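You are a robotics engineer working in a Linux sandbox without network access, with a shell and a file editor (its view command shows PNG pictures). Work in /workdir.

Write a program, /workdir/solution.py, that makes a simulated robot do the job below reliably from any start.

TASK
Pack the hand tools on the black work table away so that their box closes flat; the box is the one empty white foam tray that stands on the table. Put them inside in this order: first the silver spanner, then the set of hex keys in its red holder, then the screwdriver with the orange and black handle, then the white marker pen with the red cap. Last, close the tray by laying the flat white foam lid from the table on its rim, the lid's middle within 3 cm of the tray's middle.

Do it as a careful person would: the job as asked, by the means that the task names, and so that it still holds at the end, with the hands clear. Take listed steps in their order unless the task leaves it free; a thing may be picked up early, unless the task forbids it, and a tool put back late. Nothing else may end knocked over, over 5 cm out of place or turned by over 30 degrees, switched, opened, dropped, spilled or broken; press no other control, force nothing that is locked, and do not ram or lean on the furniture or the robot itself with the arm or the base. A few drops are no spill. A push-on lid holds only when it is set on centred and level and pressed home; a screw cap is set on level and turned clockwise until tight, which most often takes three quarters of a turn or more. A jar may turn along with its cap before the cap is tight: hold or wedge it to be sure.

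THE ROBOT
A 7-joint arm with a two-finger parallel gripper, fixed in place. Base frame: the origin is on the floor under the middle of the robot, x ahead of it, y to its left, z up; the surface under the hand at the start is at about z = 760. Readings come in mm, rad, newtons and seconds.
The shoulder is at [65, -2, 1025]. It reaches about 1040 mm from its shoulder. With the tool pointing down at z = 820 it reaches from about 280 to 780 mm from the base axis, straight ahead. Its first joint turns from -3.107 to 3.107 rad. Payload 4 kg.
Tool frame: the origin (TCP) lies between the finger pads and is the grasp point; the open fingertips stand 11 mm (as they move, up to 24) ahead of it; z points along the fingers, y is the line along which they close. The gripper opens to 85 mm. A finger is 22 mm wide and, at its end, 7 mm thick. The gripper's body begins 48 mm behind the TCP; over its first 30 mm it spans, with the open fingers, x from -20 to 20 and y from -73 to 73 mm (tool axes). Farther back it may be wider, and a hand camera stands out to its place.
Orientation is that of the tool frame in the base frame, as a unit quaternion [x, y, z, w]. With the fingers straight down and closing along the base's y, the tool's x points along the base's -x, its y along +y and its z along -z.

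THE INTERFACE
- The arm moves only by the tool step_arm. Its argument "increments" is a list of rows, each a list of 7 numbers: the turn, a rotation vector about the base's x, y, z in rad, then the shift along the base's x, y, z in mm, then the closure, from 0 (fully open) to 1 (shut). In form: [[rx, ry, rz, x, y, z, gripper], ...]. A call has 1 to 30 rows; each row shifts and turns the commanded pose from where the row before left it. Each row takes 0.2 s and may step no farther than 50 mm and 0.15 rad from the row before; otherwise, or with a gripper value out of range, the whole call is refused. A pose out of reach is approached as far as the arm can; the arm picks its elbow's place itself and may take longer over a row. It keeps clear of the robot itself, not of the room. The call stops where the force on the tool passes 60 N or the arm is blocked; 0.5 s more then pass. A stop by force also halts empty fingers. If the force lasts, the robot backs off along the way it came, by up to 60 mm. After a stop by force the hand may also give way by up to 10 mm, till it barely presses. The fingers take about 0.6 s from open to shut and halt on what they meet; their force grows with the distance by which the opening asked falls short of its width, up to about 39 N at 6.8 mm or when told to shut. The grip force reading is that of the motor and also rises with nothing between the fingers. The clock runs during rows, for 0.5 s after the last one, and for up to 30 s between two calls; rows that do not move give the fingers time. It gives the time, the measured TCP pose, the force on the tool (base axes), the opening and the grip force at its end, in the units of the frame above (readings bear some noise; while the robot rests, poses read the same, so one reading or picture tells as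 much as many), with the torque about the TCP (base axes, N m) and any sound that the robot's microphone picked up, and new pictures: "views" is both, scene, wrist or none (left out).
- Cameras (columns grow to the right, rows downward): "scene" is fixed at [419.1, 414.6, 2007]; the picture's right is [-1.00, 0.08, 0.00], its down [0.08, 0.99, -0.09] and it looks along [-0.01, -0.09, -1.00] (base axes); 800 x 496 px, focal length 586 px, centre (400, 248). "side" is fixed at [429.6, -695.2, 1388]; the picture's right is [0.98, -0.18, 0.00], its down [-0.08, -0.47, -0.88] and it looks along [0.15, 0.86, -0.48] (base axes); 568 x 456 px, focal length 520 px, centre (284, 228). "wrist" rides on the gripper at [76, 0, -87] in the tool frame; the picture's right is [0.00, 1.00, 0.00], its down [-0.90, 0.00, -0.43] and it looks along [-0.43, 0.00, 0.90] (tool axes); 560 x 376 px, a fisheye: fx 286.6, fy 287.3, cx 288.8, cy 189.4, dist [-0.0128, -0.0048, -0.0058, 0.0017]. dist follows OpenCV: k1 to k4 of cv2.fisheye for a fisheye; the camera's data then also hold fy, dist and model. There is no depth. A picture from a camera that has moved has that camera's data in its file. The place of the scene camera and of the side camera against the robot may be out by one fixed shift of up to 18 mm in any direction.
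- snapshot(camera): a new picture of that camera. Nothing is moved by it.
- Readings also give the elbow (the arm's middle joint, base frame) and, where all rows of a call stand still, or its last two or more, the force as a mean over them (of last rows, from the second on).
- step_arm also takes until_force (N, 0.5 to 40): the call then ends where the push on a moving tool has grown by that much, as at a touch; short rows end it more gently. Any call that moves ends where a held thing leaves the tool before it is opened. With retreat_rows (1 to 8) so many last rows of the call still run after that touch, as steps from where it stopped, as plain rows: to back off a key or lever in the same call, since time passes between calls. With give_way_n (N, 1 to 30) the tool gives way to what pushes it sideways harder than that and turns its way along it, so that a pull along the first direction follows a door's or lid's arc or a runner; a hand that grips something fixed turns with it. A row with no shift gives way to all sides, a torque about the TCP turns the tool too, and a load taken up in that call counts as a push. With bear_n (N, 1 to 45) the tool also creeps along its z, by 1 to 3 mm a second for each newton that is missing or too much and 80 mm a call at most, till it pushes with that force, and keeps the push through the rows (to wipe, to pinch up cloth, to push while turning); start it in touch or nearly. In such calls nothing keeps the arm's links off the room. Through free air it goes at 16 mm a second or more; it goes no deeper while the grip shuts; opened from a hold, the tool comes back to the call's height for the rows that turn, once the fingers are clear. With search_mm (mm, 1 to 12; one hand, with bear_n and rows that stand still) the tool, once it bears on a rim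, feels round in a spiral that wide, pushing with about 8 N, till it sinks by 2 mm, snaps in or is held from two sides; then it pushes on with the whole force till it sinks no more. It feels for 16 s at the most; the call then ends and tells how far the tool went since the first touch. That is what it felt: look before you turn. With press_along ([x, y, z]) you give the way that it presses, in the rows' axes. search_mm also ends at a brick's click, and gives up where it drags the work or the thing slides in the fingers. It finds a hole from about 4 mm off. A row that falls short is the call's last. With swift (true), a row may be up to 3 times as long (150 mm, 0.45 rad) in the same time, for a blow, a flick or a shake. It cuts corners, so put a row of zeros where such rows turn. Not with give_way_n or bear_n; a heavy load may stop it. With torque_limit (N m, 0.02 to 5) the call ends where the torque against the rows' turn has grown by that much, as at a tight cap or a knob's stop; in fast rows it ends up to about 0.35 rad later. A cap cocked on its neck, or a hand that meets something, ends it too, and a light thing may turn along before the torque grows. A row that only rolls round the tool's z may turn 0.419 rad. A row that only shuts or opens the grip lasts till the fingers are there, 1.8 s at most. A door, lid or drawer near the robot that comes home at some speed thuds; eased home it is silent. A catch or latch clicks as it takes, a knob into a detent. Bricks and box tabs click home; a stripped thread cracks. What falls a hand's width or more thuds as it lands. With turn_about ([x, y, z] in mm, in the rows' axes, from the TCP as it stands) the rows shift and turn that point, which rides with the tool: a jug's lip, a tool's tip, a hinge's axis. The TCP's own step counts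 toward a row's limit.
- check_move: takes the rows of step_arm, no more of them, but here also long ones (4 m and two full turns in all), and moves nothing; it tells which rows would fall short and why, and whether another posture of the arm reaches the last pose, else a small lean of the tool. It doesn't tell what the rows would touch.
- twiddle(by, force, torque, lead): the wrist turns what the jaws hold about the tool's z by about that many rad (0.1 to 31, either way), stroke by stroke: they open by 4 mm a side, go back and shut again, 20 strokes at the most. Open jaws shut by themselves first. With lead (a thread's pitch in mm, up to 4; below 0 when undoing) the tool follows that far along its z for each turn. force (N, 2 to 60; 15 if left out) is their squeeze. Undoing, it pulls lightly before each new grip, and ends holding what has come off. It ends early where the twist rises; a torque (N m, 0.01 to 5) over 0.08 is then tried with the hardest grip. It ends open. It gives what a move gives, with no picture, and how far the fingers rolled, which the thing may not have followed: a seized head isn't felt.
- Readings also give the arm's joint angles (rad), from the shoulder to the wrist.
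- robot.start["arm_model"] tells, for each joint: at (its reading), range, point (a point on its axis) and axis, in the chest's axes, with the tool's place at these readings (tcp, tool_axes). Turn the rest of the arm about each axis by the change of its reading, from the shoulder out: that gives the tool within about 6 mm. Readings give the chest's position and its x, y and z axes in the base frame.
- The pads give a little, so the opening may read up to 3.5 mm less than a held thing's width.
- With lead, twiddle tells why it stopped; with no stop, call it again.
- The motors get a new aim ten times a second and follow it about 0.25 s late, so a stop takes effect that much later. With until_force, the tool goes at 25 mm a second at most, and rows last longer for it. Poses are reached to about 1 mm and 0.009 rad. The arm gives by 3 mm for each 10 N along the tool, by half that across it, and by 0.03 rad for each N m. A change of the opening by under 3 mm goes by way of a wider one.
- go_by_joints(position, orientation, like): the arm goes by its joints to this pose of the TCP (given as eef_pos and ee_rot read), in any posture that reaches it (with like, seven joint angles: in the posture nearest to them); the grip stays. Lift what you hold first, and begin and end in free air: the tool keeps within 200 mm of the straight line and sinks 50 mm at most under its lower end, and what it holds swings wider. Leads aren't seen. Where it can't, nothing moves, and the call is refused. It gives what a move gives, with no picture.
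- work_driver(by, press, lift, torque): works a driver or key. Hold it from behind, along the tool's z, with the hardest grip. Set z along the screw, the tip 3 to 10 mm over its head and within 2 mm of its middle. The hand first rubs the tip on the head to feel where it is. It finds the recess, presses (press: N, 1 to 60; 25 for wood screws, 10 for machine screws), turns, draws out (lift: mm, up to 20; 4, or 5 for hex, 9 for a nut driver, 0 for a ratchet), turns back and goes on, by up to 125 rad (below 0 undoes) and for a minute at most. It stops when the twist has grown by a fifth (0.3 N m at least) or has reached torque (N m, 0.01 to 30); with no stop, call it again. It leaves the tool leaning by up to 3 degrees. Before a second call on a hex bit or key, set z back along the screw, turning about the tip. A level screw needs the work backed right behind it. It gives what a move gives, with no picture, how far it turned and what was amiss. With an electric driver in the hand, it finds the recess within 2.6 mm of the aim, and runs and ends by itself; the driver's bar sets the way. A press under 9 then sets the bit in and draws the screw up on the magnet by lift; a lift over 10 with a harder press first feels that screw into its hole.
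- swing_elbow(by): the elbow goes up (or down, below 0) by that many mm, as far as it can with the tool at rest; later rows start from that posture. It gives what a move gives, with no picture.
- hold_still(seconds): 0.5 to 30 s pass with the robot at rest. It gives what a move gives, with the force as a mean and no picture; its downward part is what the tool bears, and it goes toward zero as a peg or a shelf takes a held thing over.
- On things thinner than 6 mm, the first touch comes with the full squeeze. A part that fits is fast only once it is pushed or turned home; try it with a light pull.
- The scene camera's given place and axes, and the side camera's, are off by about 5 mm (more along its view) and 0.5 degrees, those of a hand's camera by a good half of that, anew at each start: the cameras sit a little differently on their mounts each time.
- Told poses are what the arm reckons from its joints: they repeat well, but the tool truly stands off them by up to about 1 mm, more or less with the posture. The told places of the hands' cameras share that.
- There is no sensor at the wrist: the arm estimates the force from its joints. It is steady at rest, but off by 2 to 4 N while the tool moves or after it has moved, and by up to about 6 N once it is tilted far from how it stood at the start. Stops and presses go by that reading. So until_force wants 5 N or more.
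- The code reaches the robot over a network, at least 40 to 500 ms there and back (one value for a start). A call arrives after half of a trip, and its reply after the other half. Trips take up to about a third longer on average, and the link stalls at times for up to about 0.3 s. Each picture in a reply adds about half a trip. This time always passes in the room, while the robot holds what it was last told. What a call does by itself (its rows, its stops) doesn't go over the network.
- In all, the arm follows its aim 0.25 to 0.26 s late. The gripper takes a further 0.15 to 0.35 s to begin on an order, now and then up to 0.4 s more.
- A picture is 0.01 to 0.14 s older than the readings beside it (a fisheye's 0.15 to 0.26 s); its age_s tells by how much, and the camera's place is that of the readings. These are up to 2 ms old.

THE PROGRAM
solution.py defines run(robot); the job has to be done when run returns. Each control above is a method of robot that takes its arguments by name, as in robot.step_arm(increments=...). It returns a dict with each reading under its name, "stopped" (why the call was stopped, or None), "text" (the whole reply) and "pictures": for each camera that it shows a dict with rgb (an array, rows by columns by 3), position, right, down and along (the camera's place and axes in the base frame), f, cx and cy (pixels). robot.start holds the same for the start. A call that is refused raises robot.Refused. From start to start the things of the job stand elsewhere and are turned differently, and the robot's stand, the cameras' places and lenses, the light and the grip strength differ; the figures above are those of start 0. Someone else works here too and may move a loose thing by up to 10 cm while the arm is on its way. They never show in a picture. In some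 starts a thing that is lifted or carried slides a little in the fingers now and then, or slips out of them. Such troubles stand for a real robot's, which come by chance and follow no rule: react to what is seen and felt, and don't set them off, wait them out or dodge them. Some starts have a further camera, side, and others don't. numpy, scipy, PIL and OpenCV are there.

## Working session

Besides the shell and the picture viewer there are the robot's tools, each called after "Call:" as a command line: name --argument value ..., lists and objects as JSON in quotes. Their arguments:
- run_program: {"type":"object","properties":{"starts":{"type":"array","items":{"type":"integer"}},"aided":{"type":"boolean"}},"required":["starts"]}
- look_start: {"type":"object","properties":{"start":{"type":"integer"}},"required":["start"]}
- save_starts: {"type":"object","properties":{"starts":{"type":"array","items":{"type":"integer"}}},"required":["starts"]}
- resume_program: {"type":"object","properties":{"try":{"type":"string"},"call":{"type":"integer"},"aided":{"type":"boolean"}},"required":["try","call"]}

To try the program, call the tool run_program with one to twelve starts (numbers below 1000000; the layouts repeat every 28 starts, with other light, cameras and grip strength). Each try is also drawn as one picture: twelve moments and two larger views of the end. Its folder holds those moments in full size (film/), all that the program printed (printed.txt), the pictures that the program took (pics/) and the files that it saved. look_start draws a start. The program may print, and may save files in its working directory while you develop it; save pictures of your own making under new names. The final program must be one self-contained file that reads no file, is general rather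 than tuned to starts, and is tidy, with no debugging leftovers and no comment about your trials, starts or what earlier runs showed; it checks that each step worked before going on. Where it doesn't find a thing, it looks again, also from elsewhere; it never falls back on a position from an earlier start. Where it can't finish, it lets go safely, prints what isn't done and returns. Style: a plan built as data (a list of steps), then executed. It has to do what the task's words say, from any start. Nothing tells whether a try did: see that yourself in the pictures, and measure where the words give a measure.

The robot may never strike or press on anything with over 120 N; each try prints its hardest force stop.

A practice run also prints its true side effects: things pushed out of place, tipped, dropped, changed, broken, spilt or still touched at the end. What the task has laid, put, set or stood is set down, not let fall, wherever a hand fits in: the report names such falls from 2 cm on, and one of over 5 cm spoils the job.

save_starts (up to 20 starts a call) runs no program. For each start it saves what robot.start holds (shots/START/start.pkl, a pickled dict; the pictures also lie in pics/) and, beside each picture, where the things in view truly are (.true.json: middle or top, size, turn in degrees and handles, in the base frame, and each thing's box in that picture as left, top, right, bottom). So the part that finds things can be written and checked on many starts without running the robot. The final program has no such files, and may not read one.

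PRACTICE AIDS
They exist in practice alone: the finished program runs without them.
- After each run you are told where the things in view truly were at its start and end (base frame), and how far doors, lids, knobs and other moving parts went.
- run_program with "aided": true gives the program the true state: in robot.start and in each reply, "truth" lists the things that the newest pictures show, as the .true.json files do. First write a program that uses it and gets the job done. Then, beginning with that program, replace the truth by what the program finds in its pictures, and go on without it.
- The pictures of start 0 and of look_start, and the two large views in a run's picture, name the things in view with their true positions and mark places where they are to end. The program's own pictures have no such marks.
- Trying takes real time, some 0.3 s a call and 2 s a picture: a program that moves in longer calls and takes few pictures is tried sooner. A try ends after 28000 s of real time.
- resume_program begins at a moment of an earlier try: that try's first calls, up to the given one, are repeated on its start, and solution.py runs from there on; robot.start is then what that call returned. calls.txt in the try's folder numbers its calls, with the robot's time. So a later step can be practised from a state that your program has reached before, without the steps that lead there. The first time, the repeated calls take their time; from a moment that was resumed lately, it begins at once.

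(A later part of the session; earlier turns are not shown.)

Call:
run_program --starts '[1000,1001,1002,1003,1004,1005,1006,1007,1008,1009,1010,1011]'

```text
start 1000: the program ran to its end; ended at 339 s after 215 calls; force stops 0; side effects: none; picture: runs/028_start1000/film.png
truly, at the start (base frame, mm): spanner middle [14.0, 625.0, 764.0], turned 53.0 degrees; tray near top [568.0, 613.0, 781.0], turned 145.0 degrees; hex key set middle [91.0, 523.0, 774.0], turned 143.0 degrees; cross screwdriver middle [387.0, 291.0, 775.0], turned 55.0 degrees; marker pen middle [521.0, 244.0, 769.0], turned -142.0 degrees; foam lid middle [734.0, 3.0, 773.0], turned -45.0 degrees; rim of the white tray top [568.0, 613.0, 870.0], turned 146.0 degrees
truly, at the end (base frame, mm): spanner middle [467.0, 687.0, 785.0], turned 57.0 degrees; tray near top [582.0, 617.0, 781.0], turned 144.0 degrees; hex key set middle [561.0, 617.0, 795.0], turned 140.0 degrees; cross screwdriver middle [593.0, 663.0, 796.0], turned 152.0 degrees; marker pen middle [666.0, 551.0, 790.0], turned -126.0 degrees; foam lid middle [584.0, 616.0, 883.0], turned -36.0 degrees; rim of the white tray top [582.0, 617.0, 870.0], turned 145.0 degrees; white tray middle [582.0, 617.0, 815.0], turned 144.0 degrees
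truly, parts that move: spray bottle trigger turns from 0 (shut) to 20 (open) degrees: -0 at the start, -0 to -0 on the way, -0 at the end; emergency stop slides from 0 (shut) to 8 (open) mm: 0 at the start, 0 to 0 on the way, 0 at the end; left feed button slides from 0 (shut) to 4 (open) mm: -0 at the start, -0 to -0 on the way, -0 at the end; feed direction switch turns from 0 (shut) to 60 (open) degrees: 0 at the start, 0 to 0 on the way, 0 at the end; load button slides from 0 (shut) to 4 (open) mm: -0 at the start, -0 to -0 on the way, -0 at the end; right feed button slides from 0 (shut) to 4 (open) mm: -0 at the start, -0 to -0 on the way, -0 at the end; dark guide wheel turns from 0 (shut) to 360 (open) degrees: 0 at the start, 0 to 0 on the way, 0 at the end
While trying to put the hex key set into the tray: a move was cut short (stopped in row 10: the held thing left the tool; the commanded pose is now the measured one)
The tools are in the tray and the lid lies on its rim.

start 1001: the program ran to its end; ended at 426 s after 266 calls; force stops 0; side effects: none; picture: runs/028_start1001/film.png
truly, at the start (base frame, mm): spanner middle [164.0, 522.0, 764.0], turned -54.0 degrees; tray near top [519.0, 606.0, 781.0], turned -40.0 degrees; hex key set middle [332.0, 446.0, 774.0], turned 45.0 degrees; cross screwdriver middle [382.0, 336.0, 775.0], turned 10.0 degrees; marker pen middle [486.0, 245.0, 769.0], turned -107.0 degrees; foam lid middle [735.0, 130.0, 773.0], turned -45.0 degrees; rim of the white tray top [519.0, 606.0, 870.0], turned -39.0 degrees
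truly, at the end (base frame, mm): spanner middle [435.0, 678.0, 785.0], turned -140.0 degrees; hex key set middle [488.0, 632.0, 795.0], turned 69.0 degrees; cross screwdriver middle [592.0, 631.0, 796.0], turned 128.0 degrees; marker pen middle [553.0, 581.0, 790.0], turned -80.0 degrees; foam lid middle [523.0, 611.0, 883.0], turned -41.0 degrees; rim of the white tray top [519.0, 606.0, 870.0], turned -39.0 degrees; white tray middle [519.0, 606.0, 815.0], turned -40.0 degrees
truly, parts that move: spray bottle trigger turns from 0 (shut) to 20 (open) degrees: -0 at the start, -0 to -0 on the way, -0 at the end; emergency stop slides from 0 (shut) to 8 (open) mm: 0 at the start, 0 to 0 on the way, 0 at the end; right feed button slides from 0 (shut) to 4 (open) mm: -0 at the start, -0 to -0 on the way, -0 at the end; left feed button slides from 0 (shut) to 4 (open) mm: -0 at the start, -0 to -0 on the way, -0 at the end
While trying to put the spanner into the tray: a move was cut short (stopped in row 3: the held thing left the tool; the commanded pose is now the measured one)
While trying to put the spanner into the tray: a move was cut short (stopped in row 2: the held thing left the tool; the commanded pose is now the measured one)
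While trying to put the spanner into the tray: a move was cut short (stopped in row 8: the held thing left the tool; the commanded pose is now the measured one)
While trying to put the spanner into the tray: a move was cut short (stopped in row 1: the held thing left the tool; the commanded pose is now the measured one)
The tools are in the tray and the lid lies on its rim.

start 1002: the program ran to its end; ended at 340 s after 194 calls; force stops 0; side effects: none; picture: runs/028_start1002/film.png
truly, at the start (base frame, mm): spanner middle [198.0, 465.0, 764.0], turned -144.0 degrees; tray near top [517.0, 600.0, 781.0], turned -141.0 degrees; hex key set middle [157.0, 553.0, 774.0], turned -103.0 degrees; cross screwdriver middle [348.0, 354.0, 775.0], turned 128.0 degrees; marker pen middle [261.0, 342.0, 769.0], turned -43.0 degrees; foam lid middle [613.0, 65.0, 773.0], turned -45.0 degrees; rim of the white tray top [517.0, 600.0, 870.0], turned -140.0 degrees
truly, at the end (base frame, mm): spanner middle [440.0, 626.0, 785.0], turned -141.0 degrees; tray near top [517.0, 600.0, 781.0], turned -141.0 degrees; hex key set middle [563.0, 656.0, 795.0], turned -61.0 degrees; cross screwdriver middle [526.0, 543.0, 796.0], turned 26.0 degrees; marker pen middle [472.0, 588.0, 790.0], turned -142.0 degrees; foam lid middle [516.0, 609.0, 883.0], turned 39.0 degrees; rim of the white tray top [517.0, 600.0, 870.0], turned -140.0 degrees; white tray middle [517.0, 600.0, 815.0], turned -141.0 degrees
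truly, parts that move: emergency stop slides from 0 (shut) to 8 (open) mm: 0 at the start, 0 to 0 on the way, 0 at the end; spray bottle trigger turns from 0 (shut) to 20 (open) degrees: -0 at the start, -0 to -0 on the way, -0 at the end; right feed button slides from 0 (shut) to 4 (open) mm: -0 at the start, -0 to -0 on the way, -0 at the end; left feed button slides from 0 (shut) to 4 (open) mm: -0 at the start, -0 to -0 on the way, -0 at the end; feed direction switch turns from 0 (shut) to 60 (open) degrees: 0 at the start, 0 to 0 on the way, 0 at the end; load button slides from 0 (shut) to 4 (open) mm: -0 at the start, -0 to -0 on the way, -0 at the end
While trying to put the spanner into the tray: it has slipped out of the fingers
The tools are in the tray and the lid lies on its rim.

start 1003: the program ran to its end; ended at 362 s after 194 calls; force stops 0; side effects: none; picture: runs/028_start1003/film.png
truly, at the start (base frame, mm): spanner middle [117.0, 535.0, 764.0], turned 82.0 degrees; tray near top [495.0, 608.0, 781.0], turned -45.0 degrees; hex key set middle [208.0, 420.0, 774.0], turned -86.0 degrees; cross screwdriver middle [303.0, 326.0, 775.0], turned 19.0 degrees; marker pen middle [507.0, 294.0, 769.0], turned 135.0 degrees; foam lid middle [716.0, -36.0, 773.0], turned -45.0 degrees; rim of the white tray top [495.0, 608.0, 870.0], turned -44.0 degrees; white tray middle [495.0, 608.0, 815.0], turned -45.0 degrees
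truly, at the end (base frame, mm): spanner middle [418.0, 688.0, 785.0], turned 36.0 degrees; tray near top [495.0, 608.0, 781.0], turned -45.0 degrees; hex key set middle [485.0, 657.0, 795.0], turned -175.0 degrees; cross screwdriver middle [482.0, 608.0, 796.0], turned 164.0 degrees; marker pen middle [567.0, 517.0, 791.0], turned -134.0 degrees; foam lid middle [496.0, 614.0, 883.0], turned -45.0 degrees; rim of the white tray top [495.0, 608.0, 870.0], turned -44.0 degrees; white tray middle [495.0, 608.0, 815.0], turned -45.0 degrees
While trying to put the hex key set into the tray: the fingers met something on the way down
The tools are in the tray and the lid lies on its rim.

start 1004: the program ran to its end; ended at 355 s after 210 calls; force stops 0; side effects: none; picture: runs/028_start1004/film.png
truly, at the start (base frame, mm): spanner middle [138.0, 490.0, 764.0], turned 142.0 degrees; tray near top [673.0, 546.0, 781.0], turned 70.0 degrees; hex key set middle [288.0, 567.0, 774.0], turned 121.0 degrees; cross screwdriver middle [496.0, 328.0, 775.0], turned -50.0 degrees; marker pen middle [476.0, 125.0, 769.0], turned 117.0 degrees; foam lid middle [867.0, 117.0, 773.0], turned -45.0 degrees; rim of the white tray top [673.0, 546.0, 870.0], turned 72.0 degrees
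truly, at the end (base frame, mm): spanner middle [715.0, 469.0, 785.0], turned -109.0 degrees; tray near top [673.0, 546.0, 781.0], turned 70.0 degrees; hex key set middle [724.0, 614.0, 795.0], turned 61.0 degrees; cross screwdriver middle [614.0, 542.0, 796.0], turned -110.0 degrees; marker pen middle [654.0, 495.0, 790.0], turned -119.0 degrees; foam lid middle [677.0, 549.0, 883.0], turned -109.0 degrees; rim of the white tray top [673.0, 546.0, 870.0], turned 72.0 degrees; white tray middle [673.0, 546.0, 815.0], turned 70.0 degrees
truly, parts that move: emergency stop slides from 0 (shut) to 8 (open) mm: 0 at the start, 0 to 0 on the way, 0 at the end; right feed button slides from 0 (shut) to 4 (open) mm: -0 at the start, -0 to -0 on the way, -0 at the end; feed direction switch turns from 0 (shut) to 60 (open) degrees: 0 at the start, 0 to 0 on the way, 0 at the end; dark guide wheel turns from 0 (shut) to 360 (open) degrees: 0 at the start, 0 to 0 on the way, 0 at the end; left feed button slides from 0 (shut) to 4 (open) mm: -0 at the start, -0 to -0 on the way, -0 at the end; spray bottle trigger turns from 0 (shut) to 20 (open) degrees: -0 at the start, -0 to -0 on the way, -0 at the end
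While trying to put the spanner into the tray: the spanner is no longer where it was
The tools are in the tray and the lid lies on its rim.

start 1005: the program ran to its end; ended at 465 s after 284 calls; force stops 0; side effects: none; picture: runs/028_start1005/film.png
truly, at the start (base frame, mm): spanner middle [38.0, 479.0, 764.0], turned -102.0 degrees; tray near top [565.0, 559.0, 781.0], turned -139.0 degrees; hex key set middle [212.0, 345.0, 774.0], turned 152.0 degrees; cross screwdriver middle [355.0, 236.0, 775.0], turned 176.0 degrees; marker pen middle [504.0, 179.0, 769.0], turned 43.0 degrees; foam lid middle [848.0, -53.0, 773.0], turned -45.0 degrees; rim of the white tray top [565.0, 559.0, 870.0], turned -138.0 degrees; white tray middle [565.0, 559.0, 815.0], turned -139.0 degrees
truly, at the end (base frame, mm): spanner middle [562.0, 605.0, 785.0], turned -128.0 degrees; hex key set middle [656.0, 597.0, 795.0], turned 161.0 degrees; cross screwdriver middle [553.0, 506.0, 796.0], turned -159.0 degrees; marker pen middle [548.0, 447.0, 789.0], turned 23.0 degrees; foam lid middle [575.0, 548.0, 883.0], turned 42.0 degrees; rim of the white tray top [574.0, 549.0, 870.0], turned -137.0 degrees; white tray middle [574.0, 549.0, 815.0], turned -138.0 degrees
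truly, parts that move: spray bottle trigger turns from 0 (shut) to 20 (open) degrees: -0 at the start, -0 to -0 on the way, -0 at the end; emergency stop slides from 0 (shut) to 8 (open) mm: 0 at the start, 0 to 0 on the way, 0 at the end; right feed button slides from 0 (shut) to 4 (open) mm: -0 at the start, -0 to -0 on the way, -0 at the end; left feed button slides from 0 (shut) to 4 (open) mm: -0 at the start, -0 to -0 on the way, -0 at the end; feed direction switch turns from 0 (shut) to 60 (open) degrees: 0 at the start, 0 to 0 on the way, 0 at the end
While trying to put the spanner into the tray: a move was cut short (stopped in row 5: the held thing left the tool; the commanded pose is now the measured one)
While trying to put the spanner into the tray: a move was cut short (stopped in row 4: the held thing left the tool; the commanded pose is now the measured one)
While trying to put the spanner into the tray: the spanner had to be drawn clear
While trying to put the hex key set into the tray: a move was cut short (stopped in row 2: the held thing left the tool; the commanded pose is now the measured one)
While trying to put the screwdriver into the tray: a move was cut short (stopped in row 1: the held thing left the tool; the commanded pose is now the measured one)
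The tools are in the tray and the lid lies on its rim.

start 1006: the program ran to its end; ended at 325 s after 208 calls; force stops 0; side effects: none; picture: runs/028_start1006/film.png
truly, at the start (base frame, mm): spanner middle [163.0, 455.0, 764.0], turned -128.0 degrees; tray near top [543.0, 583.0, 781.0], turned -37.0 degrees; hex key set middle [193.0, 632.0, 774.0], turned 52.0 degrees; cross screwdriver middle [341.0, 299.0, 775.0], turned 22.0 degrees; marker pen middle [484.0, 192.0, 769.0], turned 22.0 degrees; foam lid middle [728.0, 83.0, 773.0], turned -45.0 degrees; rim of the white tray top [543.0, 583.0, 870.0], turned -35.0 degrees
truly, at the end (base frame, mm): spanner middle [453.0, 650.0, 785.0], turned -136.0 degrees; hex key set middle [509.0, 611.0, 795.0], turned 53.0 degrees; cross screwdriver middle [617.0, 618.0, 796.0], turned 130.0 degrees; marker pen middle [595.0, 552.0, 789.0], turned 104.0 degrees; foam lid middle [544.0, 588.0, 883.0], turned -37.0 degrees; rim of the white tray top [543.0, 583.0, 870.0], turned -35.0 degrees; white tray middle [543.0, 583.0, 815.0], turned -37.0 degrees
truly, parts that move: spray bottle trigger turns from 0 (shut) to 20 (open) degrees: -0 at the start, -0 to -0 on the way, -0 at the end; emergency stop slides from 0 (shut) to 8 (open) mm: 0 at the start, 0 to 0 on the way, 0 at the end; right feed button slides from 0 (shut) to 4 (open) mm: -0 at the start, -0 to -0 on the way, -0 at the end; left feed button slides from 0 (shut) to 4 (open) mm: -0 at the start, -0 to -0 on the way, -0 at the end; feed direction switch turns from 0 (shut) to 60 (open) degrees: 0 at the start, 0 to 0 on the way, 0 at the end
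While trying to put the hex key set into the tray: the hex key set is no longer where it was
The tools are in the tray and the lid lies on its rim.

start 1007: the program ran to its end; ended at 298 s after 193 calls; force stops 0; side effects: none; picture: runs/028_start1007/film.png
truly, at the start (base frame, mm): spanner middle [126.0, 438.0, 764.0], turned -44.0 degrees; tray near top [495.0, 538.0, 781.0], turned -45.0 degrees; hex key set middle [298.0, 418.0, 774.0], turned -108.0 degrees; cross screwdriver middle [285.0, 243.0, 775.0], turned 54.0 degrees; marker pen middle [380.0, 221.0, 769.0], turned -159.0 degrees; foam lid middle [704.0, 130.0, 773.0], turned -45.0 degrees; rim of the white tray top [495.0, 538.0, 870.0], turned -44.0 degrees; white tray middle [495.0, 538.0, 815.0], turned -45.0 degrees
truly, at the end (base frame, mm): spanner middle [474.0, 561.0, 785.0], turned -95.0 degrees; hex key set middle [408.0, 586.0, 795.0], turned -104.0 degrees; cross screwdriver middle [563.0, 561.0, 796.0], turned 122.0 degrees; marker pen middle [533.0, 481.0, 790.0], turned -75.0 degrees; foam lid middle [496.0, 541.0, 883.0], turned -45.0 degrees; rim of the white tray top [495.0, 538.0, 870.0], turned -44.0 degrees; white tray middle [495.0, 538.0, 815.0], turned -45.0 degrees
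The tools are in the tray and the lid lies on its rim.

start 1008: the program ran to its end; ended at 324 s after 199 calls; force stops 0; side effects: none; picture: runs/028_start1008/film.png
truly, at the start (base frame, mm): spanner middle [138.0, 565.0, 764.0], turned -134.0 degrees; tray near top [530.0, 573.0, 781.0], turned -45.0 degrees; hex key set middle [257.0, 354.0, 774.0], turned -151.0 degrees; cross screwdriver middle [430.0, 311.0, 775.0], turned -118.0 degrees; marker pen middle [558.0, 205.0, 769.0], turned -30.0 degrees; foam lid middle [700.0, -52.0, 773.0], turned -45.0 degrees; rim of the white tray top [530.0, 573.0, 870.0], turned -44.0 degrees
truly, at the end (base frame, mm): spanner middle [449.0, 652.0, 785.0], turned -134.0 degrees; tray near top [530.0, 573.0, 781.0], turned -45.0 degrees; hex key set middle [508.0, 614.0, 795.0], turned -115.0 degrees; cross screwdriver middle [536.0, 530.0, 796.0], turned 166.0 degrees; marker pen middle [608.0, 576.0, 790.0], turned 143.0 degrees; foam lid middle [531.0, 583.0, 883.0], turned -45.0 degrees; rim of the white tray top [530.0, 573.0, 870.0], turned -44.0 degrees; white tray middle [530.0, 573.0, 815.0], turned -45.0 degrees
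truly, parts that move: spray bottle trigger turns from 0 (shut) to 20 (open) degrees: -0 at the start, -0 to -0 on the way, -0 at the end; emergency stop slides from 0 (shut) to 8 (open) mm: 0 at the start, 0 to 0 on the way, 0 at the end; right feed button slides from 0 (shut) to 4 (open) mm: -0 at the start, -0 to -0 on the way, -0 at the end; left feed button slides from 0 (shut) to 4 (open) mm: -0 at the start, -0 to -0 on the way, -0 at the end; feed direction switch turns from 0 (shut) to 60 (open) degrees: 0 at the start, 0 to 0 on the way, 0 at the end
While trying to put the spanner into the tray: a move was cut short (stopped in row 3: the held thing left the tool; the commanded pose is now the measured one)
The tools are in the tray and the lid lies on its rim.

start 1009: the program ran to its end; ended at 347 s after 223 calls; force stops 0; side effects: none; picture: runs/028_start1009/film.png
truly, at the start (base frame, mm): spanner middle [304.0, 489.0, 764.0], turned -130.0 degrees; tray near top [581.0, 586.0, 781.0], turned 137.0 degrees; hex key set middle [163.0, 487.0, 774.0], turned -128.0 degrees; cross screwdriver middle [377.0, 284.0, 775.0], turned 57.0 degrees; marker pen middle [527.0, 266.0, 769.0], turned 163.0 degrees; foam lid middle [791.0, 6.0, 773.0], turned -45.0 degrees; rim of the white tray top [581.0, 586.0, 870.0], turned 138.0 degrees
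truly, at the end (base frame, mm): spanner middle [487.0, 672.0, 785.0], turned -132.0 degrees; hex key set middle [539.0, 627.0, 795.0], turned -133.0 degrees; cross screwdriver middle [648.0, 607.0, 796.0], turned 125.0 degrees; marker pen middle [608.0, 560.0, 790.0], turned -83.0 degrees; foam lid middle [585.0, 587.0, 883.0], turned -43.0 degrees; rim of the white tray top [581.0, 586.0, 870.0], turned 138.0 degrees; white tray middle [581.0, 586.0, 815.0], turned 137.0 degrees
truly, parts that move: emergency stop slides from 0 (shut) to 8 (open) mm: 0 at the start, 0 to 0 on the way, 0 at the end; spray bottle trigger turns from 0 (shut) to 20 (open) degrees: -0 at the start, -0 to -0 on the way, -0 at the end; right feed button slides from 0 (shut) to 4 (open) mm: -0 at the start, -0 to -0 on the way, -0 at the end; left feed button slides from 0 (shut) to 4 (open) mm: -0 at the start, -0 to -0 on the way, -0 at the end; load button slides from 0 (shut) to 4 (open) mm: -0 at the start, -0 to -0 on the way, -0 at the end; feed direction switch turns from 0 (shut) to 60 (open) degrees: 0 at the start, 0 to 0 on the way, 0 at the end
While trying to put the spanner into the tray: the spanner is no longer where it was
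While trying to put the screwdriver into the tray: a move was cut short (stopped in row 3: the held thing left the tool; the commanded pose is now the measured one)
The tools are in the tray and the lid lies on its rim.

start 1010: the program ran to its end; ended at 401 s after 196 calls; force stops 0; side effects: none; picture: runs/028_start1010/film.png
truly, at the start (base frame, mm): spanner middle [94.0, 513.0, 764.0], turned 10.0 degrees; tray near top [522.0, 654.0, 781.0], turned 136.0 degrees; hex key set middle [341.0, 519.0, 774.0], turned 101.0 degrees; cross screwdriver middle [503.0, 226.0, 775.0], turned 18.0 degrees; marker pen middle [450.0, 371.0, 769.0], turned -71.0 degrees; foam lid middle [779.0, 108.0, 773.0], turned -45.0 degrees; rim of the white tray top [522.0, 654.0, 870.0], turned 137.0 degrees
truly, at the end (base frame, mm): spanner middle [428.0, 741.0, 785.0], turned 47.0 degrees; tray near top [522.0, 654.0, 781.0], turned 136.0 degrees; hex key set middle [485.0, 720.0, 795.0], turned 26.0 degrees; cross screwdriver middle [512.0, 650.0, 796.0], turned 162.0 degrees; marker pen middle [607.0, 569.0, 790.0], turned -134.0 degrees; foam lid middle [524.0, 662.0, 883.0], turned -44.0 degrees; rim of the white tray top [522.0, 654.0, 870.0], turned 137.0 degrees; white tray middle [522.0, 654.0, 815.0], turned 136.0 degrees
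truly, parts that move: emergency stop slides from 0 (shut) to 8 (open) mm: 0 at the start, 0 to 0 on the way, 0 at the end
The tools are in the tray and the lid lies on its rim.

start 1011: the program ran to its end; ended at 360 s after 211 calls; force stops 0; side effects: none; picture: runs/028_start1011/film.png
truly, at the start (base frame, mm): spanner middle [126.0, 529.0, 764.0], turned 116.0 degrees; tray near top [618.0, 566.0, 781.0], turned 56.0 degrees; hex key set middle [249.0, 399.0, 774.0], turned 51.0 degrees; cross screwdriver middle [387.0, 334.0, 775.0], turned -78.0 degrees; marker pen middle [708.0, 256.0, 769.0], turned -152.0 degrees; foam lid middle [775.0, -51.0, 773.0], turned -45.0 degrees; rim of the white tray top [618.0, 566.0, 870.0], turned 58.0 degrees
truly, at the end (base frame, mm): spanner middle [544.0, 553.0, 785.0], turned 47.0 degrees; hex key set middle [590.0, 502.0, 795.0], turned 57.0 degrees; cross screwdriver middle [648.0, 492.0, 796.0], turned -119.0 degrees; marker pen middle [656.0, 622.0, 790.0], turned -113.0 degrees; foam lid middle [620.0, 574.0, 883.0], turned 56.0 degrees; rim of the white tray top [618.0, 566.0, 870.0], turned 58.0 degrees; white tray middle [618.0, 566.0, 815.0], turned 56.0 degrees
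truly, parts that move: spray bottle trigger turns from 0 (shut) to 20 (open) degrees: -0 at the start, -0 to -0 on the way, -0 at the end; emergency stop slides from 0 (shut) to 8 (open) mm: 0 at the start, 0 to 0 on the way, 0 at the end; right feed button slides from 0 (shut) to 4 (open) mm: -0 at the start, -0 to -0 on the way, -0 at the end; feed direction switch turns from 0 (shut) to 60 (open) degrees: 0 at the start, 0 to 0 on the way, 0 at the end; left feed button slides from 0 (shut) to 4 (open) mm: -0 at the start, -0 to -0 on the way, -0 at the end; dark guide wheel turns from 0 (shut) to 360 (open) degrees: 0 at the start, 0 to 0 on the way, 0 at the end; load button slides from 0 (shut) to 4 (open) mm: -0 at the start, -0 to -0 on the way, -0 at the end
While trying to put the spanner into the tray: a move was cut short (stopped in row 10: the held thing left the tool; the commanded pose is now the measured one)
The tools are in the tray and the lid lies on its rim.
```

View /workdir/runs/028_start1005/film.png

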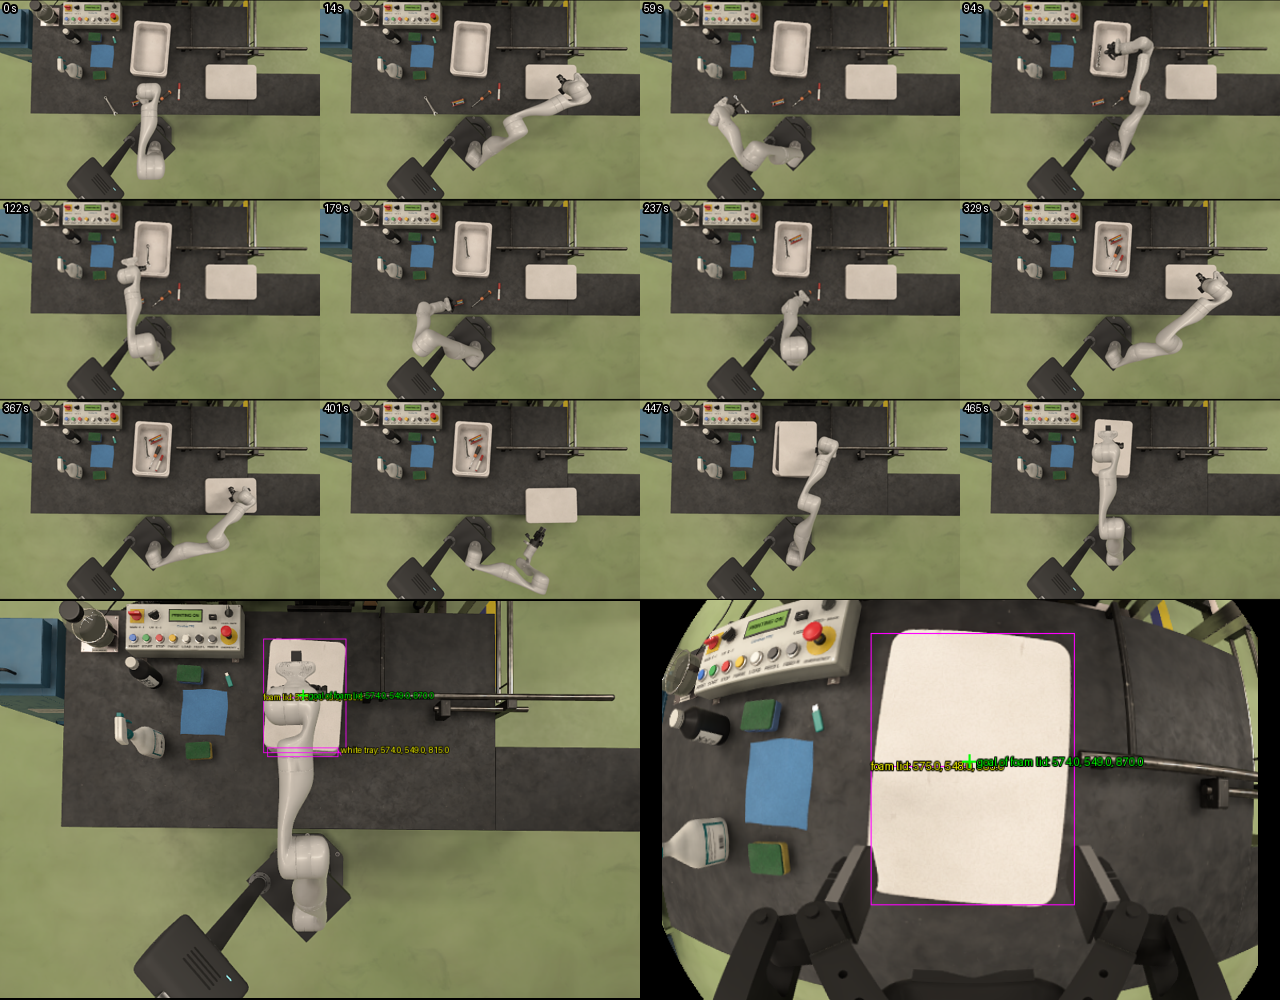

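```bash
cd /workdir && ls runs/028_start1005 runs/028_start1005/film | head -30; ls runs/028_start1005/pics | tail -4; head -3 runs/028_start1005/calls.txt | cut -c1-200
```

```text
runs/028_start1005:
calls.txt
film
film.png
pics
printed.txt
solution.py

runs/028_start1005/film:
00_0s.png
01_14s.png
02_59s.png
03_94s.png
04_122s.png
05_179s.png
06_237s.png
07_329s.png
08_367s.png
09_401s.png
10_447s.png
11_465s.png
310_wrist.json
310_wrist.png
311_scene.json
311_scene.png
1 0.1 s snapshot
2 6.3 s step_arm
3 7.2 s step_arm
```

Call:
run_program --starts '[1012,1013,1014,1015,1016,1017,1018,1019,1020,1021,1022,1023]'

```text
start 1012: the program ran to its end; ended at 260 s after 182 calls; force stops 0; side effects: none; picture: runs/029_start1012/film.png
truly, at the start (base frame, mm): spanner middle [156.0, 412.0, 764.0], turned 91.0 degrees; tray near top [565.0, 538.0, 781.0], turned -45.0 degrees; hex key set middle [342.0, 475.0, 774.0], turned 7.0 degrees; cross screwdriver middle [417.0, 290.0, 775.0], turned 45.0 degrees; marker pen middle [725.0, 303.0, 769.0], turned 98.0 degrees; foam lid middle [576.0, 100.0, 773.0], turned -45.0 degrees; rim of the white tray top [565.0, 538.0, 870.0], turned -44.0 degrees; white tray middle [565.0, 538.0, 815.0], turned -45.0 degrees
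truly, at the end (base frame, mm): spanner middle [634.0, 547.0, 785.0], turned -55.0 degrees; hex key set middle [510.0, 594.0, 795.0], turned 95.0 degrees; cross screwdriver middle [565.0, 577.0, 796.0], turned 107.0 degrees; marker pen middle [657.0, 432.0, 789.0], turned 35.0 degrees; foam lid middle [569.0, 540.0, 883.0], turned -45.0 degrees; rim of the white tray top [565.0, 538.0, 870.0], turned -44.0 degrees; white tray middle [565.0, 538.0, 815.0], turned -45.0 degrees
truly, parts that move: spray bottle trigger turns from 0 (shut) to 20 (open) degrees: -0 at the start, -0 to -0 on the way, -0 at the end; emergency stop slides from 0 (shut) to 8 (open) mm: 0 at the start, 0 to 0 on the way, 0 at the end; right feed button slides from 0 (shut) to 4 (open) mm: -0 at the start, -0 to -0 on the way, -0 at the end; left feed button slides from 0 (shut) to 4 (open) mm: -0 at the start, -0 to -0 on the way, -0 at the end; feed direction switch turns from 0 (shut) to 60 (open) degrees: 0 at the start, 0 to 0 on the way, 0 at the end
The tools are in the tray and the lid lies on its rim.

start 1013: the program ran to its end; ended at 360 s after 205 calls; force stops 0; side effects: none; picture: runs/029_start1013/film.png
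truly, at the start (base frame, mm): spanner middle [200.0, 602.0, 764.0], turned 44.0 degrees; tray near top [592.0, 606.0, 781.0], turned 51.0 degrees; hex key set middle [188.0, 470.0, 774.0], turned -1.0 degrees; cross screwdriver middle [376.0, 355.0, 775.0], turned -146.0 degrees; marker pen middle [370.0, 185.0, 769.0], turned 96.0 degrees; foam lid middle [798.0, 65.0, 773.0], turned -45.0 degrees; rim of the white tray top [592.0, 606.0, 870.0], turned 52.0 degrees
truly, at the end (base frame, mm): spanner middle [516.0, 613.0, 785.0], turned 54.0 degrees; hex key set middle [622.0, 682.0, 795.0], turned 61.0 degrees; cross screwdriver middle [606.0, 534.0, 796.0], turned -118.0 degrees; marker pen middle [551.0, 550.0, 790.0], turned 51.0 degrees; foam lid middle [593.0, 607.0, 883.0], turned 50.0 degrees; rim of the white tray top [592.0, 606.0, 870.0], turned 52.0 degrees; white tray middle [592.0, 606.0, 815.0], turned 51.0 degrees
truly, parts that move: spray bottle trigger turns from 0 (shut) to 20 (open) degrees: -0 at the start, -0 to -0 on the way, -0 at the end; emergency stop slides from 0 (shut) to 8 (open) mm: 0 at the start, 0 to 0 on the way, 0 at the end; feed direction switch turns from 0 (shut) to 60 (open) degrees: 0 at the start, 0 to 0 on the way, 0 at the end; dark guide wheel turns from 0 (shut) to 360 (open) degrees: 0 at the start, 0 to 0 on the way, 0 at the end
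While trying to put the screwdriver into the tray: a move was cut short (stopped in row 2: the held thing left the tool; the commanded pose is now the measured one)
The tools are in the tray and the lid lies on its rim.

start 1014: the program ran to its end; ended at 313 s after 195 calls; force stops 0; side effects: none; picture: runs/029_start1014/film.png
truly, at the start (base frame, mm): spanner middle [89.0, 638.0, 764.0], turned -103.0 degrees; tray near top [549.0, 576.0, 781.0], turned -47.0 degrees; hex key set middle [223.0, 553.0, 774.0], turned 167.0 degrees; cross screwdriver middle [417.0, 300.0, 775.0], turned 47.0 degrees; marker pen middle [286.0, 303.0, 769.0], turned -170.0 degrees; foam lid middle [682.0, 60.0, 773.0], turned -45.0 degrees; rim of the white tray top [549.0, 576.0, 870.0], turned -46.0 degrees
truly, at the end (base frame, mm): spanner middle [631.0, 483.0, 785.0], turned -136.0 degrees; hex key set middle [512.0, 653.0, 795.0], turned -176.0 degrees; cross screwdriver middle [494.0, 614.0, 796.0], turned 157.0 degrees; marker pen middle [584.0, 517.0, 790.0], turned -138.0 degrees; foam lid middle [551.0, 578.0, 883.0], turned -48.0 degrees; rim of the white tray top [549.0, 576.0, 870.0], turned -46.0 degrees; white tray middle [549.0, 576.0, 815.0], turned -47.0 degrees
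truly, parts that move: spray bottle trigger turns from 0 (shut) to 20 (open) degrees: -0 at the start, -0 to -0 on the way, -0 at the end; emergency stop slides from 0 (shut) to 8 (open) mm: 0 at the start, 0 to 0 on the way, 0 at the end
While trying to put the marker pen into the tray: the marker pen is no longer where it was
The tools are in the tray and the lid lies on its rim.

start 1015: the program ran to its end; ended at 318 s after 192 calls; force stops 0; side effects: none; picture: runs/029_start1015/film.png
truly, at the start (base frame, mm): spanner middle [105.0, 584.0, 764.0], turned -66.0 degrees; tray near top [577.0, 614.0, 781.0], turned -127.0 degrees; hex key set middle [141.0, 421.0, 774.0], turned -44.0 degrees; cross screwdriver middle [293.0, 258.0, 775.0], turned 150.0 degrees; marker pen middle [488.0, 262.0, 769.0], turned -31.0 degrees; foam lid middle [781.0, 120.0, 773.0], turned -45.0 degrees; rim of the white tray top [577.0, 614.0, 870.0], turned -125.0 degrees
truly, at the end (base frame, mm): spanner middle [492.0, 605.0, 785.0], turned -126.0 degrees; hex key set middle [605.0, 695.0, 795.0], turned -117.0 degrees; cross screwdriver middle [589.0, 545.0, 796.0], turned -114.0 degrees; marker pen middle [536.0, 557.0, 790.0], turned 53.0 degrees; foam lid middle [577.0, 611.0, 883.0], turned -126.0 degrees; rim of the white tray top [577.0, 614.0, 870.0], turned -125.0 degrees; white tray middle [577.0, 614.0, 815.0], turned -127.0 degrees
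truly, parts that move: spray bottle trigger turns from 0 (shut) to 20 (open) degrees: -0 at the start, -0 to -0 on the way, -0 at the end; emergency stop slides from 0 (shut) to 8 (open) mm: 0 at the start, 0 to 0 on the way, 0 at the end; right feed button slides from 0 (shut) to 4 (open) mm: -0 at the start, -0 to -0 on the way, -0 at the end; left feed button slides from 0 (shut) to 4 (open) mm: -0 at the start, -0 to -0 on the way, -0 at the end; feed direction switch turns from 0 (shut) to 60 (open) degrees: 0 at the start, 0 to 0 on the way, 0 at the end; load button slides from 0 (shut) to 4 (open) mm: -0 at the start, -0 to -0 on the way, -0 at the end; dark guide wheel turns from 0 (shut) to 360 (open) degrees: 0 at the start, 0 to 0 on the way, 0 at the end
The tools are in the tray and the lid lies on its rim.

start 1016: the program ran to its end; ended at 457 s after 264 calls; force stops 0; side effects: none; picture: runs/029_start1016/film.png
truly, at the start (base frame, mm): spanner middle [175.0, 627.0, 764.0], turned 133.0 degrees; tray near top [524.0, 614.0, 781.0], turned -45.0 degrees; hex key set middle [162.0, 564.0, 774.0], turned 135.0 degrees; cross screwdriver middle [418.0, 274.0, 775.0], turned 48.0 degrees; marker pen middle [547.0, 243.0, 769.0], turned 52.0 degrees; foam lid middle [863.0, 123.0, 773.0], turned -45.0 degrees; rim of the white tray top [524.0, 614.0, 870.0], turned -44.0 degrees
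truly, at the end (base frame, mm): spanner middle [521.0, 612.0, 785.0], turned 106.0 degrees; hex key set middle [448.0, 686.0, 795.0], turned 55.0 degrees; cross screwdriver middle [557.0, 667.0, 796.0], turned 125.0 degrees; marker pen middle [603.0, 534.0, 790.0], turned 36.0 degrees; foam lid middle [526.0, 614.0, 883.0], turned -45.0 degrees; rim of the white tray top [524.0, 614.0, 870.0], turned -44.0 degrees; white tray middle [524.0, 614.0, 815.0], turned -45.0 degrees
truly, parts that move: spray bottle trigger turns from 0 (shut) to 20 (open) degrees: -0 at the start, -0 to -0 on the way, -0 at the end; emergency stop slides from 0 (shut) to 8 (open) mm: 0 at the start, 0 to 0 on the way, 0 at the end; right feed button slides from 0 (shut) to 4 (open) mm: -0 at the start, -0 to -0 on the way, -0 at the end; left feed button slides from 0 (shut) to 4 (open) mm: -0 at the start, -0 to -0 on the way, -0 at the end
While trying to put the spanner into the tray: a move was cut short (stopped in row 9: the held thing left the tool; the commanded pose is now the measured one)
While trying to put the spanner into the tray: the spanner is no longer where it was
While trying to put the spanner into the tray: the spanner is no longer where it was
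While trying to put the marker pen into the tray: the marker pen is no longer where it was
The tools are in the tray and the lid lies on its rim.

start 1017: the program ran to its end; ended at 275 s after 181 calls; force stops 0; side effects: none; picture: runs/029_start1017/film.png
truly, at the start (base frame, mm): spanner middle [28.0, 614.0, 764.0], turned 149.0 degrees; tray near top [495.0, 608.0, 781.0], turned -45.0 degrees; hex key set middle [256.0, 503.0, 774.0], turned -140.0 degrees; cross screwdriver middle [382.0, 337.0, 775.0], turned 50.0 degrees; marker pen middle [436.0, 238.0, 769.0], turned -140.0 degrees; foam lid middle [628.0, 87.0, 773.0], turned -45.0 degrees; rim of the white tray top [495.0, 608.0, 870.0], turned -44.0 degrees
truly, at the end (base frame, mm): spanner middle [444.0, 658.0, 785.0], turned 86.0 degrees; hex key set middle [506.0, 601.0, 795.0], turned -75.0 degrees; cross screwdriver middle [540.0, 655.0, 796.0], turned 125.0 degrees; marker pen middle [569.0, 532.0, 790.0], turned -155.0 degrees; foam lid middle [498.0, 612.0, 883.0], turned -45.0 degrees; rim of the white tray top [495.0, 608.0, 870.0], turned -44.0 degrees; white tray middle [495.0, 608.0, 815.0], turned -45.0 degrees
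truly, parts that move: spray bottle trigger turns from 0 (shut) to 20 (open) degrees: -0 at the start, -0 to -0 on the way, -0 at the end
The tools are in the tray and the lid lies on its rim.

start 1018: the program ran to its end; ended at 336 s after 196 calls; force stops 0; side effects: none; picture: runs/029_start1018/film.png
truly, at the start (base frame, mm): spanner middle [216.0, 528.0, 764.0], turned -37.0 degrees; tray near top [596.0, 579.0, 781.0], turned -161.0 degrees; hex key set middle [277.0, 335.0, 774.0], turned -143.0 degrees; cross screwdriver middle [356.0, 303.0, 775.0], turned 38.0 degrees; marker pen middle [382.0, 176.0, 769.0], turned -40.0 degrees; foam lid middle [655.0, 41.0, 773.0], turned -45.0 degrees; rim of the white tray top [596.0, 579.0, 870.0], turned -159.0 degrees
truly, at the end (base frame, mm): spanner middle [535.0, 630.0, 785.0], turned 21.0 degrees; hex key set middle [677.0, 599.0, 795.0], turned -131.0 degrees; cross screwdriver middle [602.0, 568.0, 796.0], turned 47.0 degrees; marker pen middle [527.0, 569.0, 790.0], turned 29.0 degrees; foam lid middle [597.0, 585.0, 883.0], turned 20.0 degrees; rim of the white tray top [596.0, 579.0, 870.0], turned -159.0 degrees; white tray middle [596.0, 579.0, 815.0], turned -161.0 degrees
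truly, parts that move: spray bottle trigger turns from 0 (shut) to 20 (open) degrees: -0 at the start, -0 to -0 on the way, -0 at the end; emergency stop slides from 0 (shut) to 8 (open) mm: 0 at the start, 0 to 0 on the way, 0 at the end; right feed button slides from 0 (shut) to 4 (open) mm: -0 at the start, -0 to -0 on the way, -0 at the end; feed direction switch turns from 0 (shut) to 60 (open) degrees: 0 at the start, 0 to 0 on the way, 0 at the end; left feed button slides from 0 (shut) to 4 (open) mm: -0 at the start, -0 to -0 on the way, -0 at the end; dark guide wheel turns from 0 (shut) to 360 (open) degrees: 0 at the start, 0 to 0 on the way, 0 at the end
While trying to put the screwdriver into the tray: a move was cut short (stopped in row 1: the held thing left the tool; the commanded pose is now the measured one)
The tools are in the tray and the lid lies on its rim.

start 1019: the program ran to its end; ended at 332 s after 192 calls; force stops 0; side effects: none; picture: runs/029_start1019/film.png
truly, at the start (base frame, mm): spanner middle [146.0, 425.0, 764.0], turned -19.0 degrees; tray near top [503.0, 522.0, 781.0], turned 137.0 degrees; hex key set middle [255.0, 253.0, 774.0], turned 62.0 degrees; cross screwdriver middle [332.0, 198.0, 775.0], turned -149.0 degrees; marker pen middle [430.0, 144.0, 769.0], turned -161.0 degrees; foam lid middle [778.0, -25.0, 773.0], turned -45.0 degrees; rim of the white tray top [503.0, 522.0, 870.0], turned 138.0 degrees; white tray middle [503.0, 522.0, 815.0], turned 137.0 degrees
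truly, at the end (base frame, mm): spanner middle [520.0, 594.0, 785.0], turned -42.0 degrees; tray near top [503.0, 522.0, 781.0], turned 137.0 degrees; hex key set middle [432.0, 568.0, 795.0], turned -3.0 degrees; cross screwdriver middle [485.0, 502.0, 796.0], turned 167.0 degrees; marker pen middle [583.0, 431.0, 790.0], turned -133.0 degrees; foam lid middle [503.0, 524.0, 883.0], turned -43.0 degrees; rim of the white tray top [503.0, 522.0, 870.0], turned 138.0 degrees; white tray middle [503.0, 522.0, 815.0], turned 137.0 degrees
truly, parts that move: spray bottle trigger turns from 0 (shut) to 20 (open) degrees: -0 at the start, -0 to -0 on the way, -0 at the end; emergency stop slides from 0 (shut) to 8 (open) mm: 0 at the start, 0 to 0 on the way, 0 at the end; right feed button slides from 0 (shut) to 4 (open) mm: -0 at the start, -0 to -0 on the way, -0 at the end; feed direction switch turns from 0 (shut) to 60 (open) degrees: 0 at the start, 0 to 0 on the way, 0 at the end; left feed button slides from 0 (shut) to 4 (open) mm: -0 at the start, -0 to -0 on the way, -0 at the end
The tools are in the tray and the lid lies on its rim.

start 1020: the program ran to its end; ended at 314 s after 193 calls; force stops 0; side effects: none; picture: runs/029_start1020/film.png
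truly, at the start (base frame, mm): spanner middle [185.0, 437.0, 764.0], turned -11.0 degrees; tray near top [530.0, 573.0, 781.0], turned -45.0 degrees; hex key set middle [272.0, 306.0, 774.0], turned -116.0 degrees; cross screwdriver middle [452.0, 287.0, 775.0], turned 76.0 degrees; marker pen middle [512.0, 36.0, 769.0], turned 123.0 degrees; foam lid middle [694.0, 127.0, 773.0], turned -45.0 degrees; rim of the white tray top [530.0, 573.0, 870.0], turned -44.0 degrees
truly, at the end (base frame, mm): spanner middle [453.0, 651.0, 785.0], turned -134.0 degrees; tray near top [530.0, 573.0, 781.0], turned -45.0 degrees; hex key set middle [581.0, 487.0, 795.0], turned -144.0 degrees; cross screwdriver middle [593.0, 593.0, 796.0], turned -34.0 degrees; marker pen middle [534.0, 562.0, 789.0], turned 175.0 degrees; foam lid middle [534.0, 579.0, 883.0], turned -45.0 degrees; rim of the white tray top [530.0, 573.0, 870.0], turned -44.0 degrees; white tray middle [530.0, 573.0, 815.0], turned -45.0 degrees
truly, parts that move: spray bottle trigger turns from 0 (shut) to 20 (open) degrees: -0 at the start, -0 to -0 on the way, -0 at the end; emergency stop slides from 0 (shut) to 8 (open) mm: 0 at the start, 0 to 0 on the way, 0 at the end
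The tools are in the tray and the lid lies on its rim.

start 1021: the program ran to its end; ended at 337 s after 194 calls; force stops 0; side effects: none; picture: runs/029_start1021/film.png
truly, at the start (base frame, mm): spanner middle [90.0, 624.0, 764.0], turned -87.0 degrees; tray near top [530.0, 573.0, 781.0], turned -45.0 degrees; hex key set middle [249.0, 448.0, 774.0], turned -132.0 degrees; cross screwdriver middle [339.0, 383.0, 775.0], turned -136.0 degrees; marker pen middle [513.0, 258.0, 769.0], turned -167.0 degrees; foam lid middle [788.0, -57.0, 773.0], turned -45.0 degrees; rim of the white tray top [530.0, 573.0, 870.0], turned -44.0 degrees
truly, at the end (base frame, mm): spanner middle [543.0, 654.0, 785.0], turned -44.0 degrees; tray near top [530.0, 573.0, 781.0], turned -45.0 degrees; hex key set middle [445.0, 620.0, 795.0], turned -125.0 degrees; cross screwdriver middle [535.0, 530.0, 796.0], turned -76.0 degrees; marker pen middle [609.0, 510.0, 790.0], turned -104.0 degrees; foam lid middle [535.0, 576.0, 883.0], turned -45.0 degrees; rim of the white tray top [530.0, 573.0, 870.0], turned -44.0 degrees; white tray middle [530.0, 573.0, 815.0], turned -45.0 degrees
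truly, parts that move: spray bottle trigger turns from 0 (shut) to 20 (open) degrees: -0 at the start, -0 to -0 on the way, -0 at the end; emergency stop slides from 0 (shut) to 8 (open) mm: 0 at the start, 0 to 0 on the way, 0 at the end; feed direction switch turns from 0 (shut) to 60 (open) degrees: 0 at the start, 0 to 0 on the way, 0 at the end
While trying to put the spanner into the tray: the spanner is no longer where it was
The tools are in the tray and the lid lies on its rim.

start 1022: the program ran to its end; ended at 316 s after 177 calls; force stops 0; side effects: none; picture: runs/029_start1022/film.png
truly, at the start (base frame, mm): spanner middle [-9.0, 671.0, 764.0], turned 106.0 degrees; tray near top [517.0, 608.0, 781.0], turned 44.0 degrees; hex key set middle [108.0, 513.0, 774.0], turned -127.0 degrees; cross screwdriver middle [271.0, 260.0, 775.0], turned -99.0 degrees; marker pen middle [508.0, 276.0, 769.0], turned -143.0 degrees; foam lid middle [578.0, -8.0, 773.0], turned -45.0 degrees; rim of the white tray top [517.0, 608.0, 870.0], turned 45.0 degrees
truly, at the end (base frame, mm): spanner middle [453.0, 613.0, 785.0], turned 44.0 degrees; hex key set middle [579.0, 663.0, 795.0], turned -137.0 degrees; cross screwdriver middle [527.0, 534.0, 796.0], turned -138.0 degrees; marker pen middle [476.0, 549.0, 790.0], turned -136.0 degrees; foam lid middle [517.0, 608.0, 883.0], turned 43.0 degrees; rim of the white tray top [517.0, 608.0, 870.0], turned 45.0 degrees; white tray middle [517.0, 608.0, 815.0], turned 44.0 degrees
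truly, parts that move: emergency stop slides from 0 (shut) to 8 (open) mm: 0 at the start, 0 to 0 on the way, 0 at the end; spray bottle trigger turns from 0 (shut) to 20 (open) degrees: -0 at the start, -0 to -0 on the way, -0 at the end; right feed button slides from 0 (shut) to 4 (open) mm: -0 at the start, -0 to -0 on the way, -0 at the end; left feed button slides from 0 (shut) to 4 (open) mm: -0 at the start, -0 to -0 on the way, -0 at the end; dark guide wheel turns from 0 (shut) to 360 (open) degrees: 0 at the start, 0 to 0 on the way, 0 at the end
The tools are in the tray and the lid lies on its rim.

start 1023: the program ran to its end; ended at 297 s after 181 calls; force stops 0; side effects: none; picture: runs/029_start1023/film.png
truly, at the start (base frame, mm): spanner middle [158.0, 448.0, 764.0], turned -37.0 degrees; tray near top [590.0, 642.0, 781.0], turned -49.0 degrees; hex key set middle [279.0, 443.0, 774.0], turned 157.0 degrees; cross screwdriver middle [417.0, 361.0, 775.0], turned 45.0 degrees; marker pen middle [488.0, 331.0, 769.0], turned -151.0 degrees; foam lid middle [777.0, 26.0, 773.0], turned -45.0 degrees; rim of the white tray top [590.0, 642.0, 870.0], turned -48.0 degrees
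truly, at the end (base frame, mm): spanner middle [534.0, 697.0, 785.0], turned -120.0 degrees; tray near top [590.0, 642.0, 781.0], turned -49.0 degrees; hex key set middle [592.0, 655.0, 795.0], turned 80.0 degrees; cross screwdriver middle [650.0, 667.0, 796.0], turned 119.0 degrees; marker pen middle [516.0, 742.0, 790.0], turned -129.0 degrees; foam lid middle [594.0, 643.0, 883.0], turned -49.0 degrees; rim of the white tray top [590.0, 642.0, 870.0], turned -48.0 degrees; white tray middle [590.0, 642.0, 815.0], turned -49.0 degrees
truly, parts that move: emergency stop slides from 0 (shut) to 8 (open) mm: 0 at the start, 0 to 0 on the way, 0 at the end; spray bottle trigger turns from 0 (shut) to 20 (open) degrees: -0 at the start, -0 to -0 on the way, -0 at the end
The tools are in the tray and the lid lies on its rim.
```

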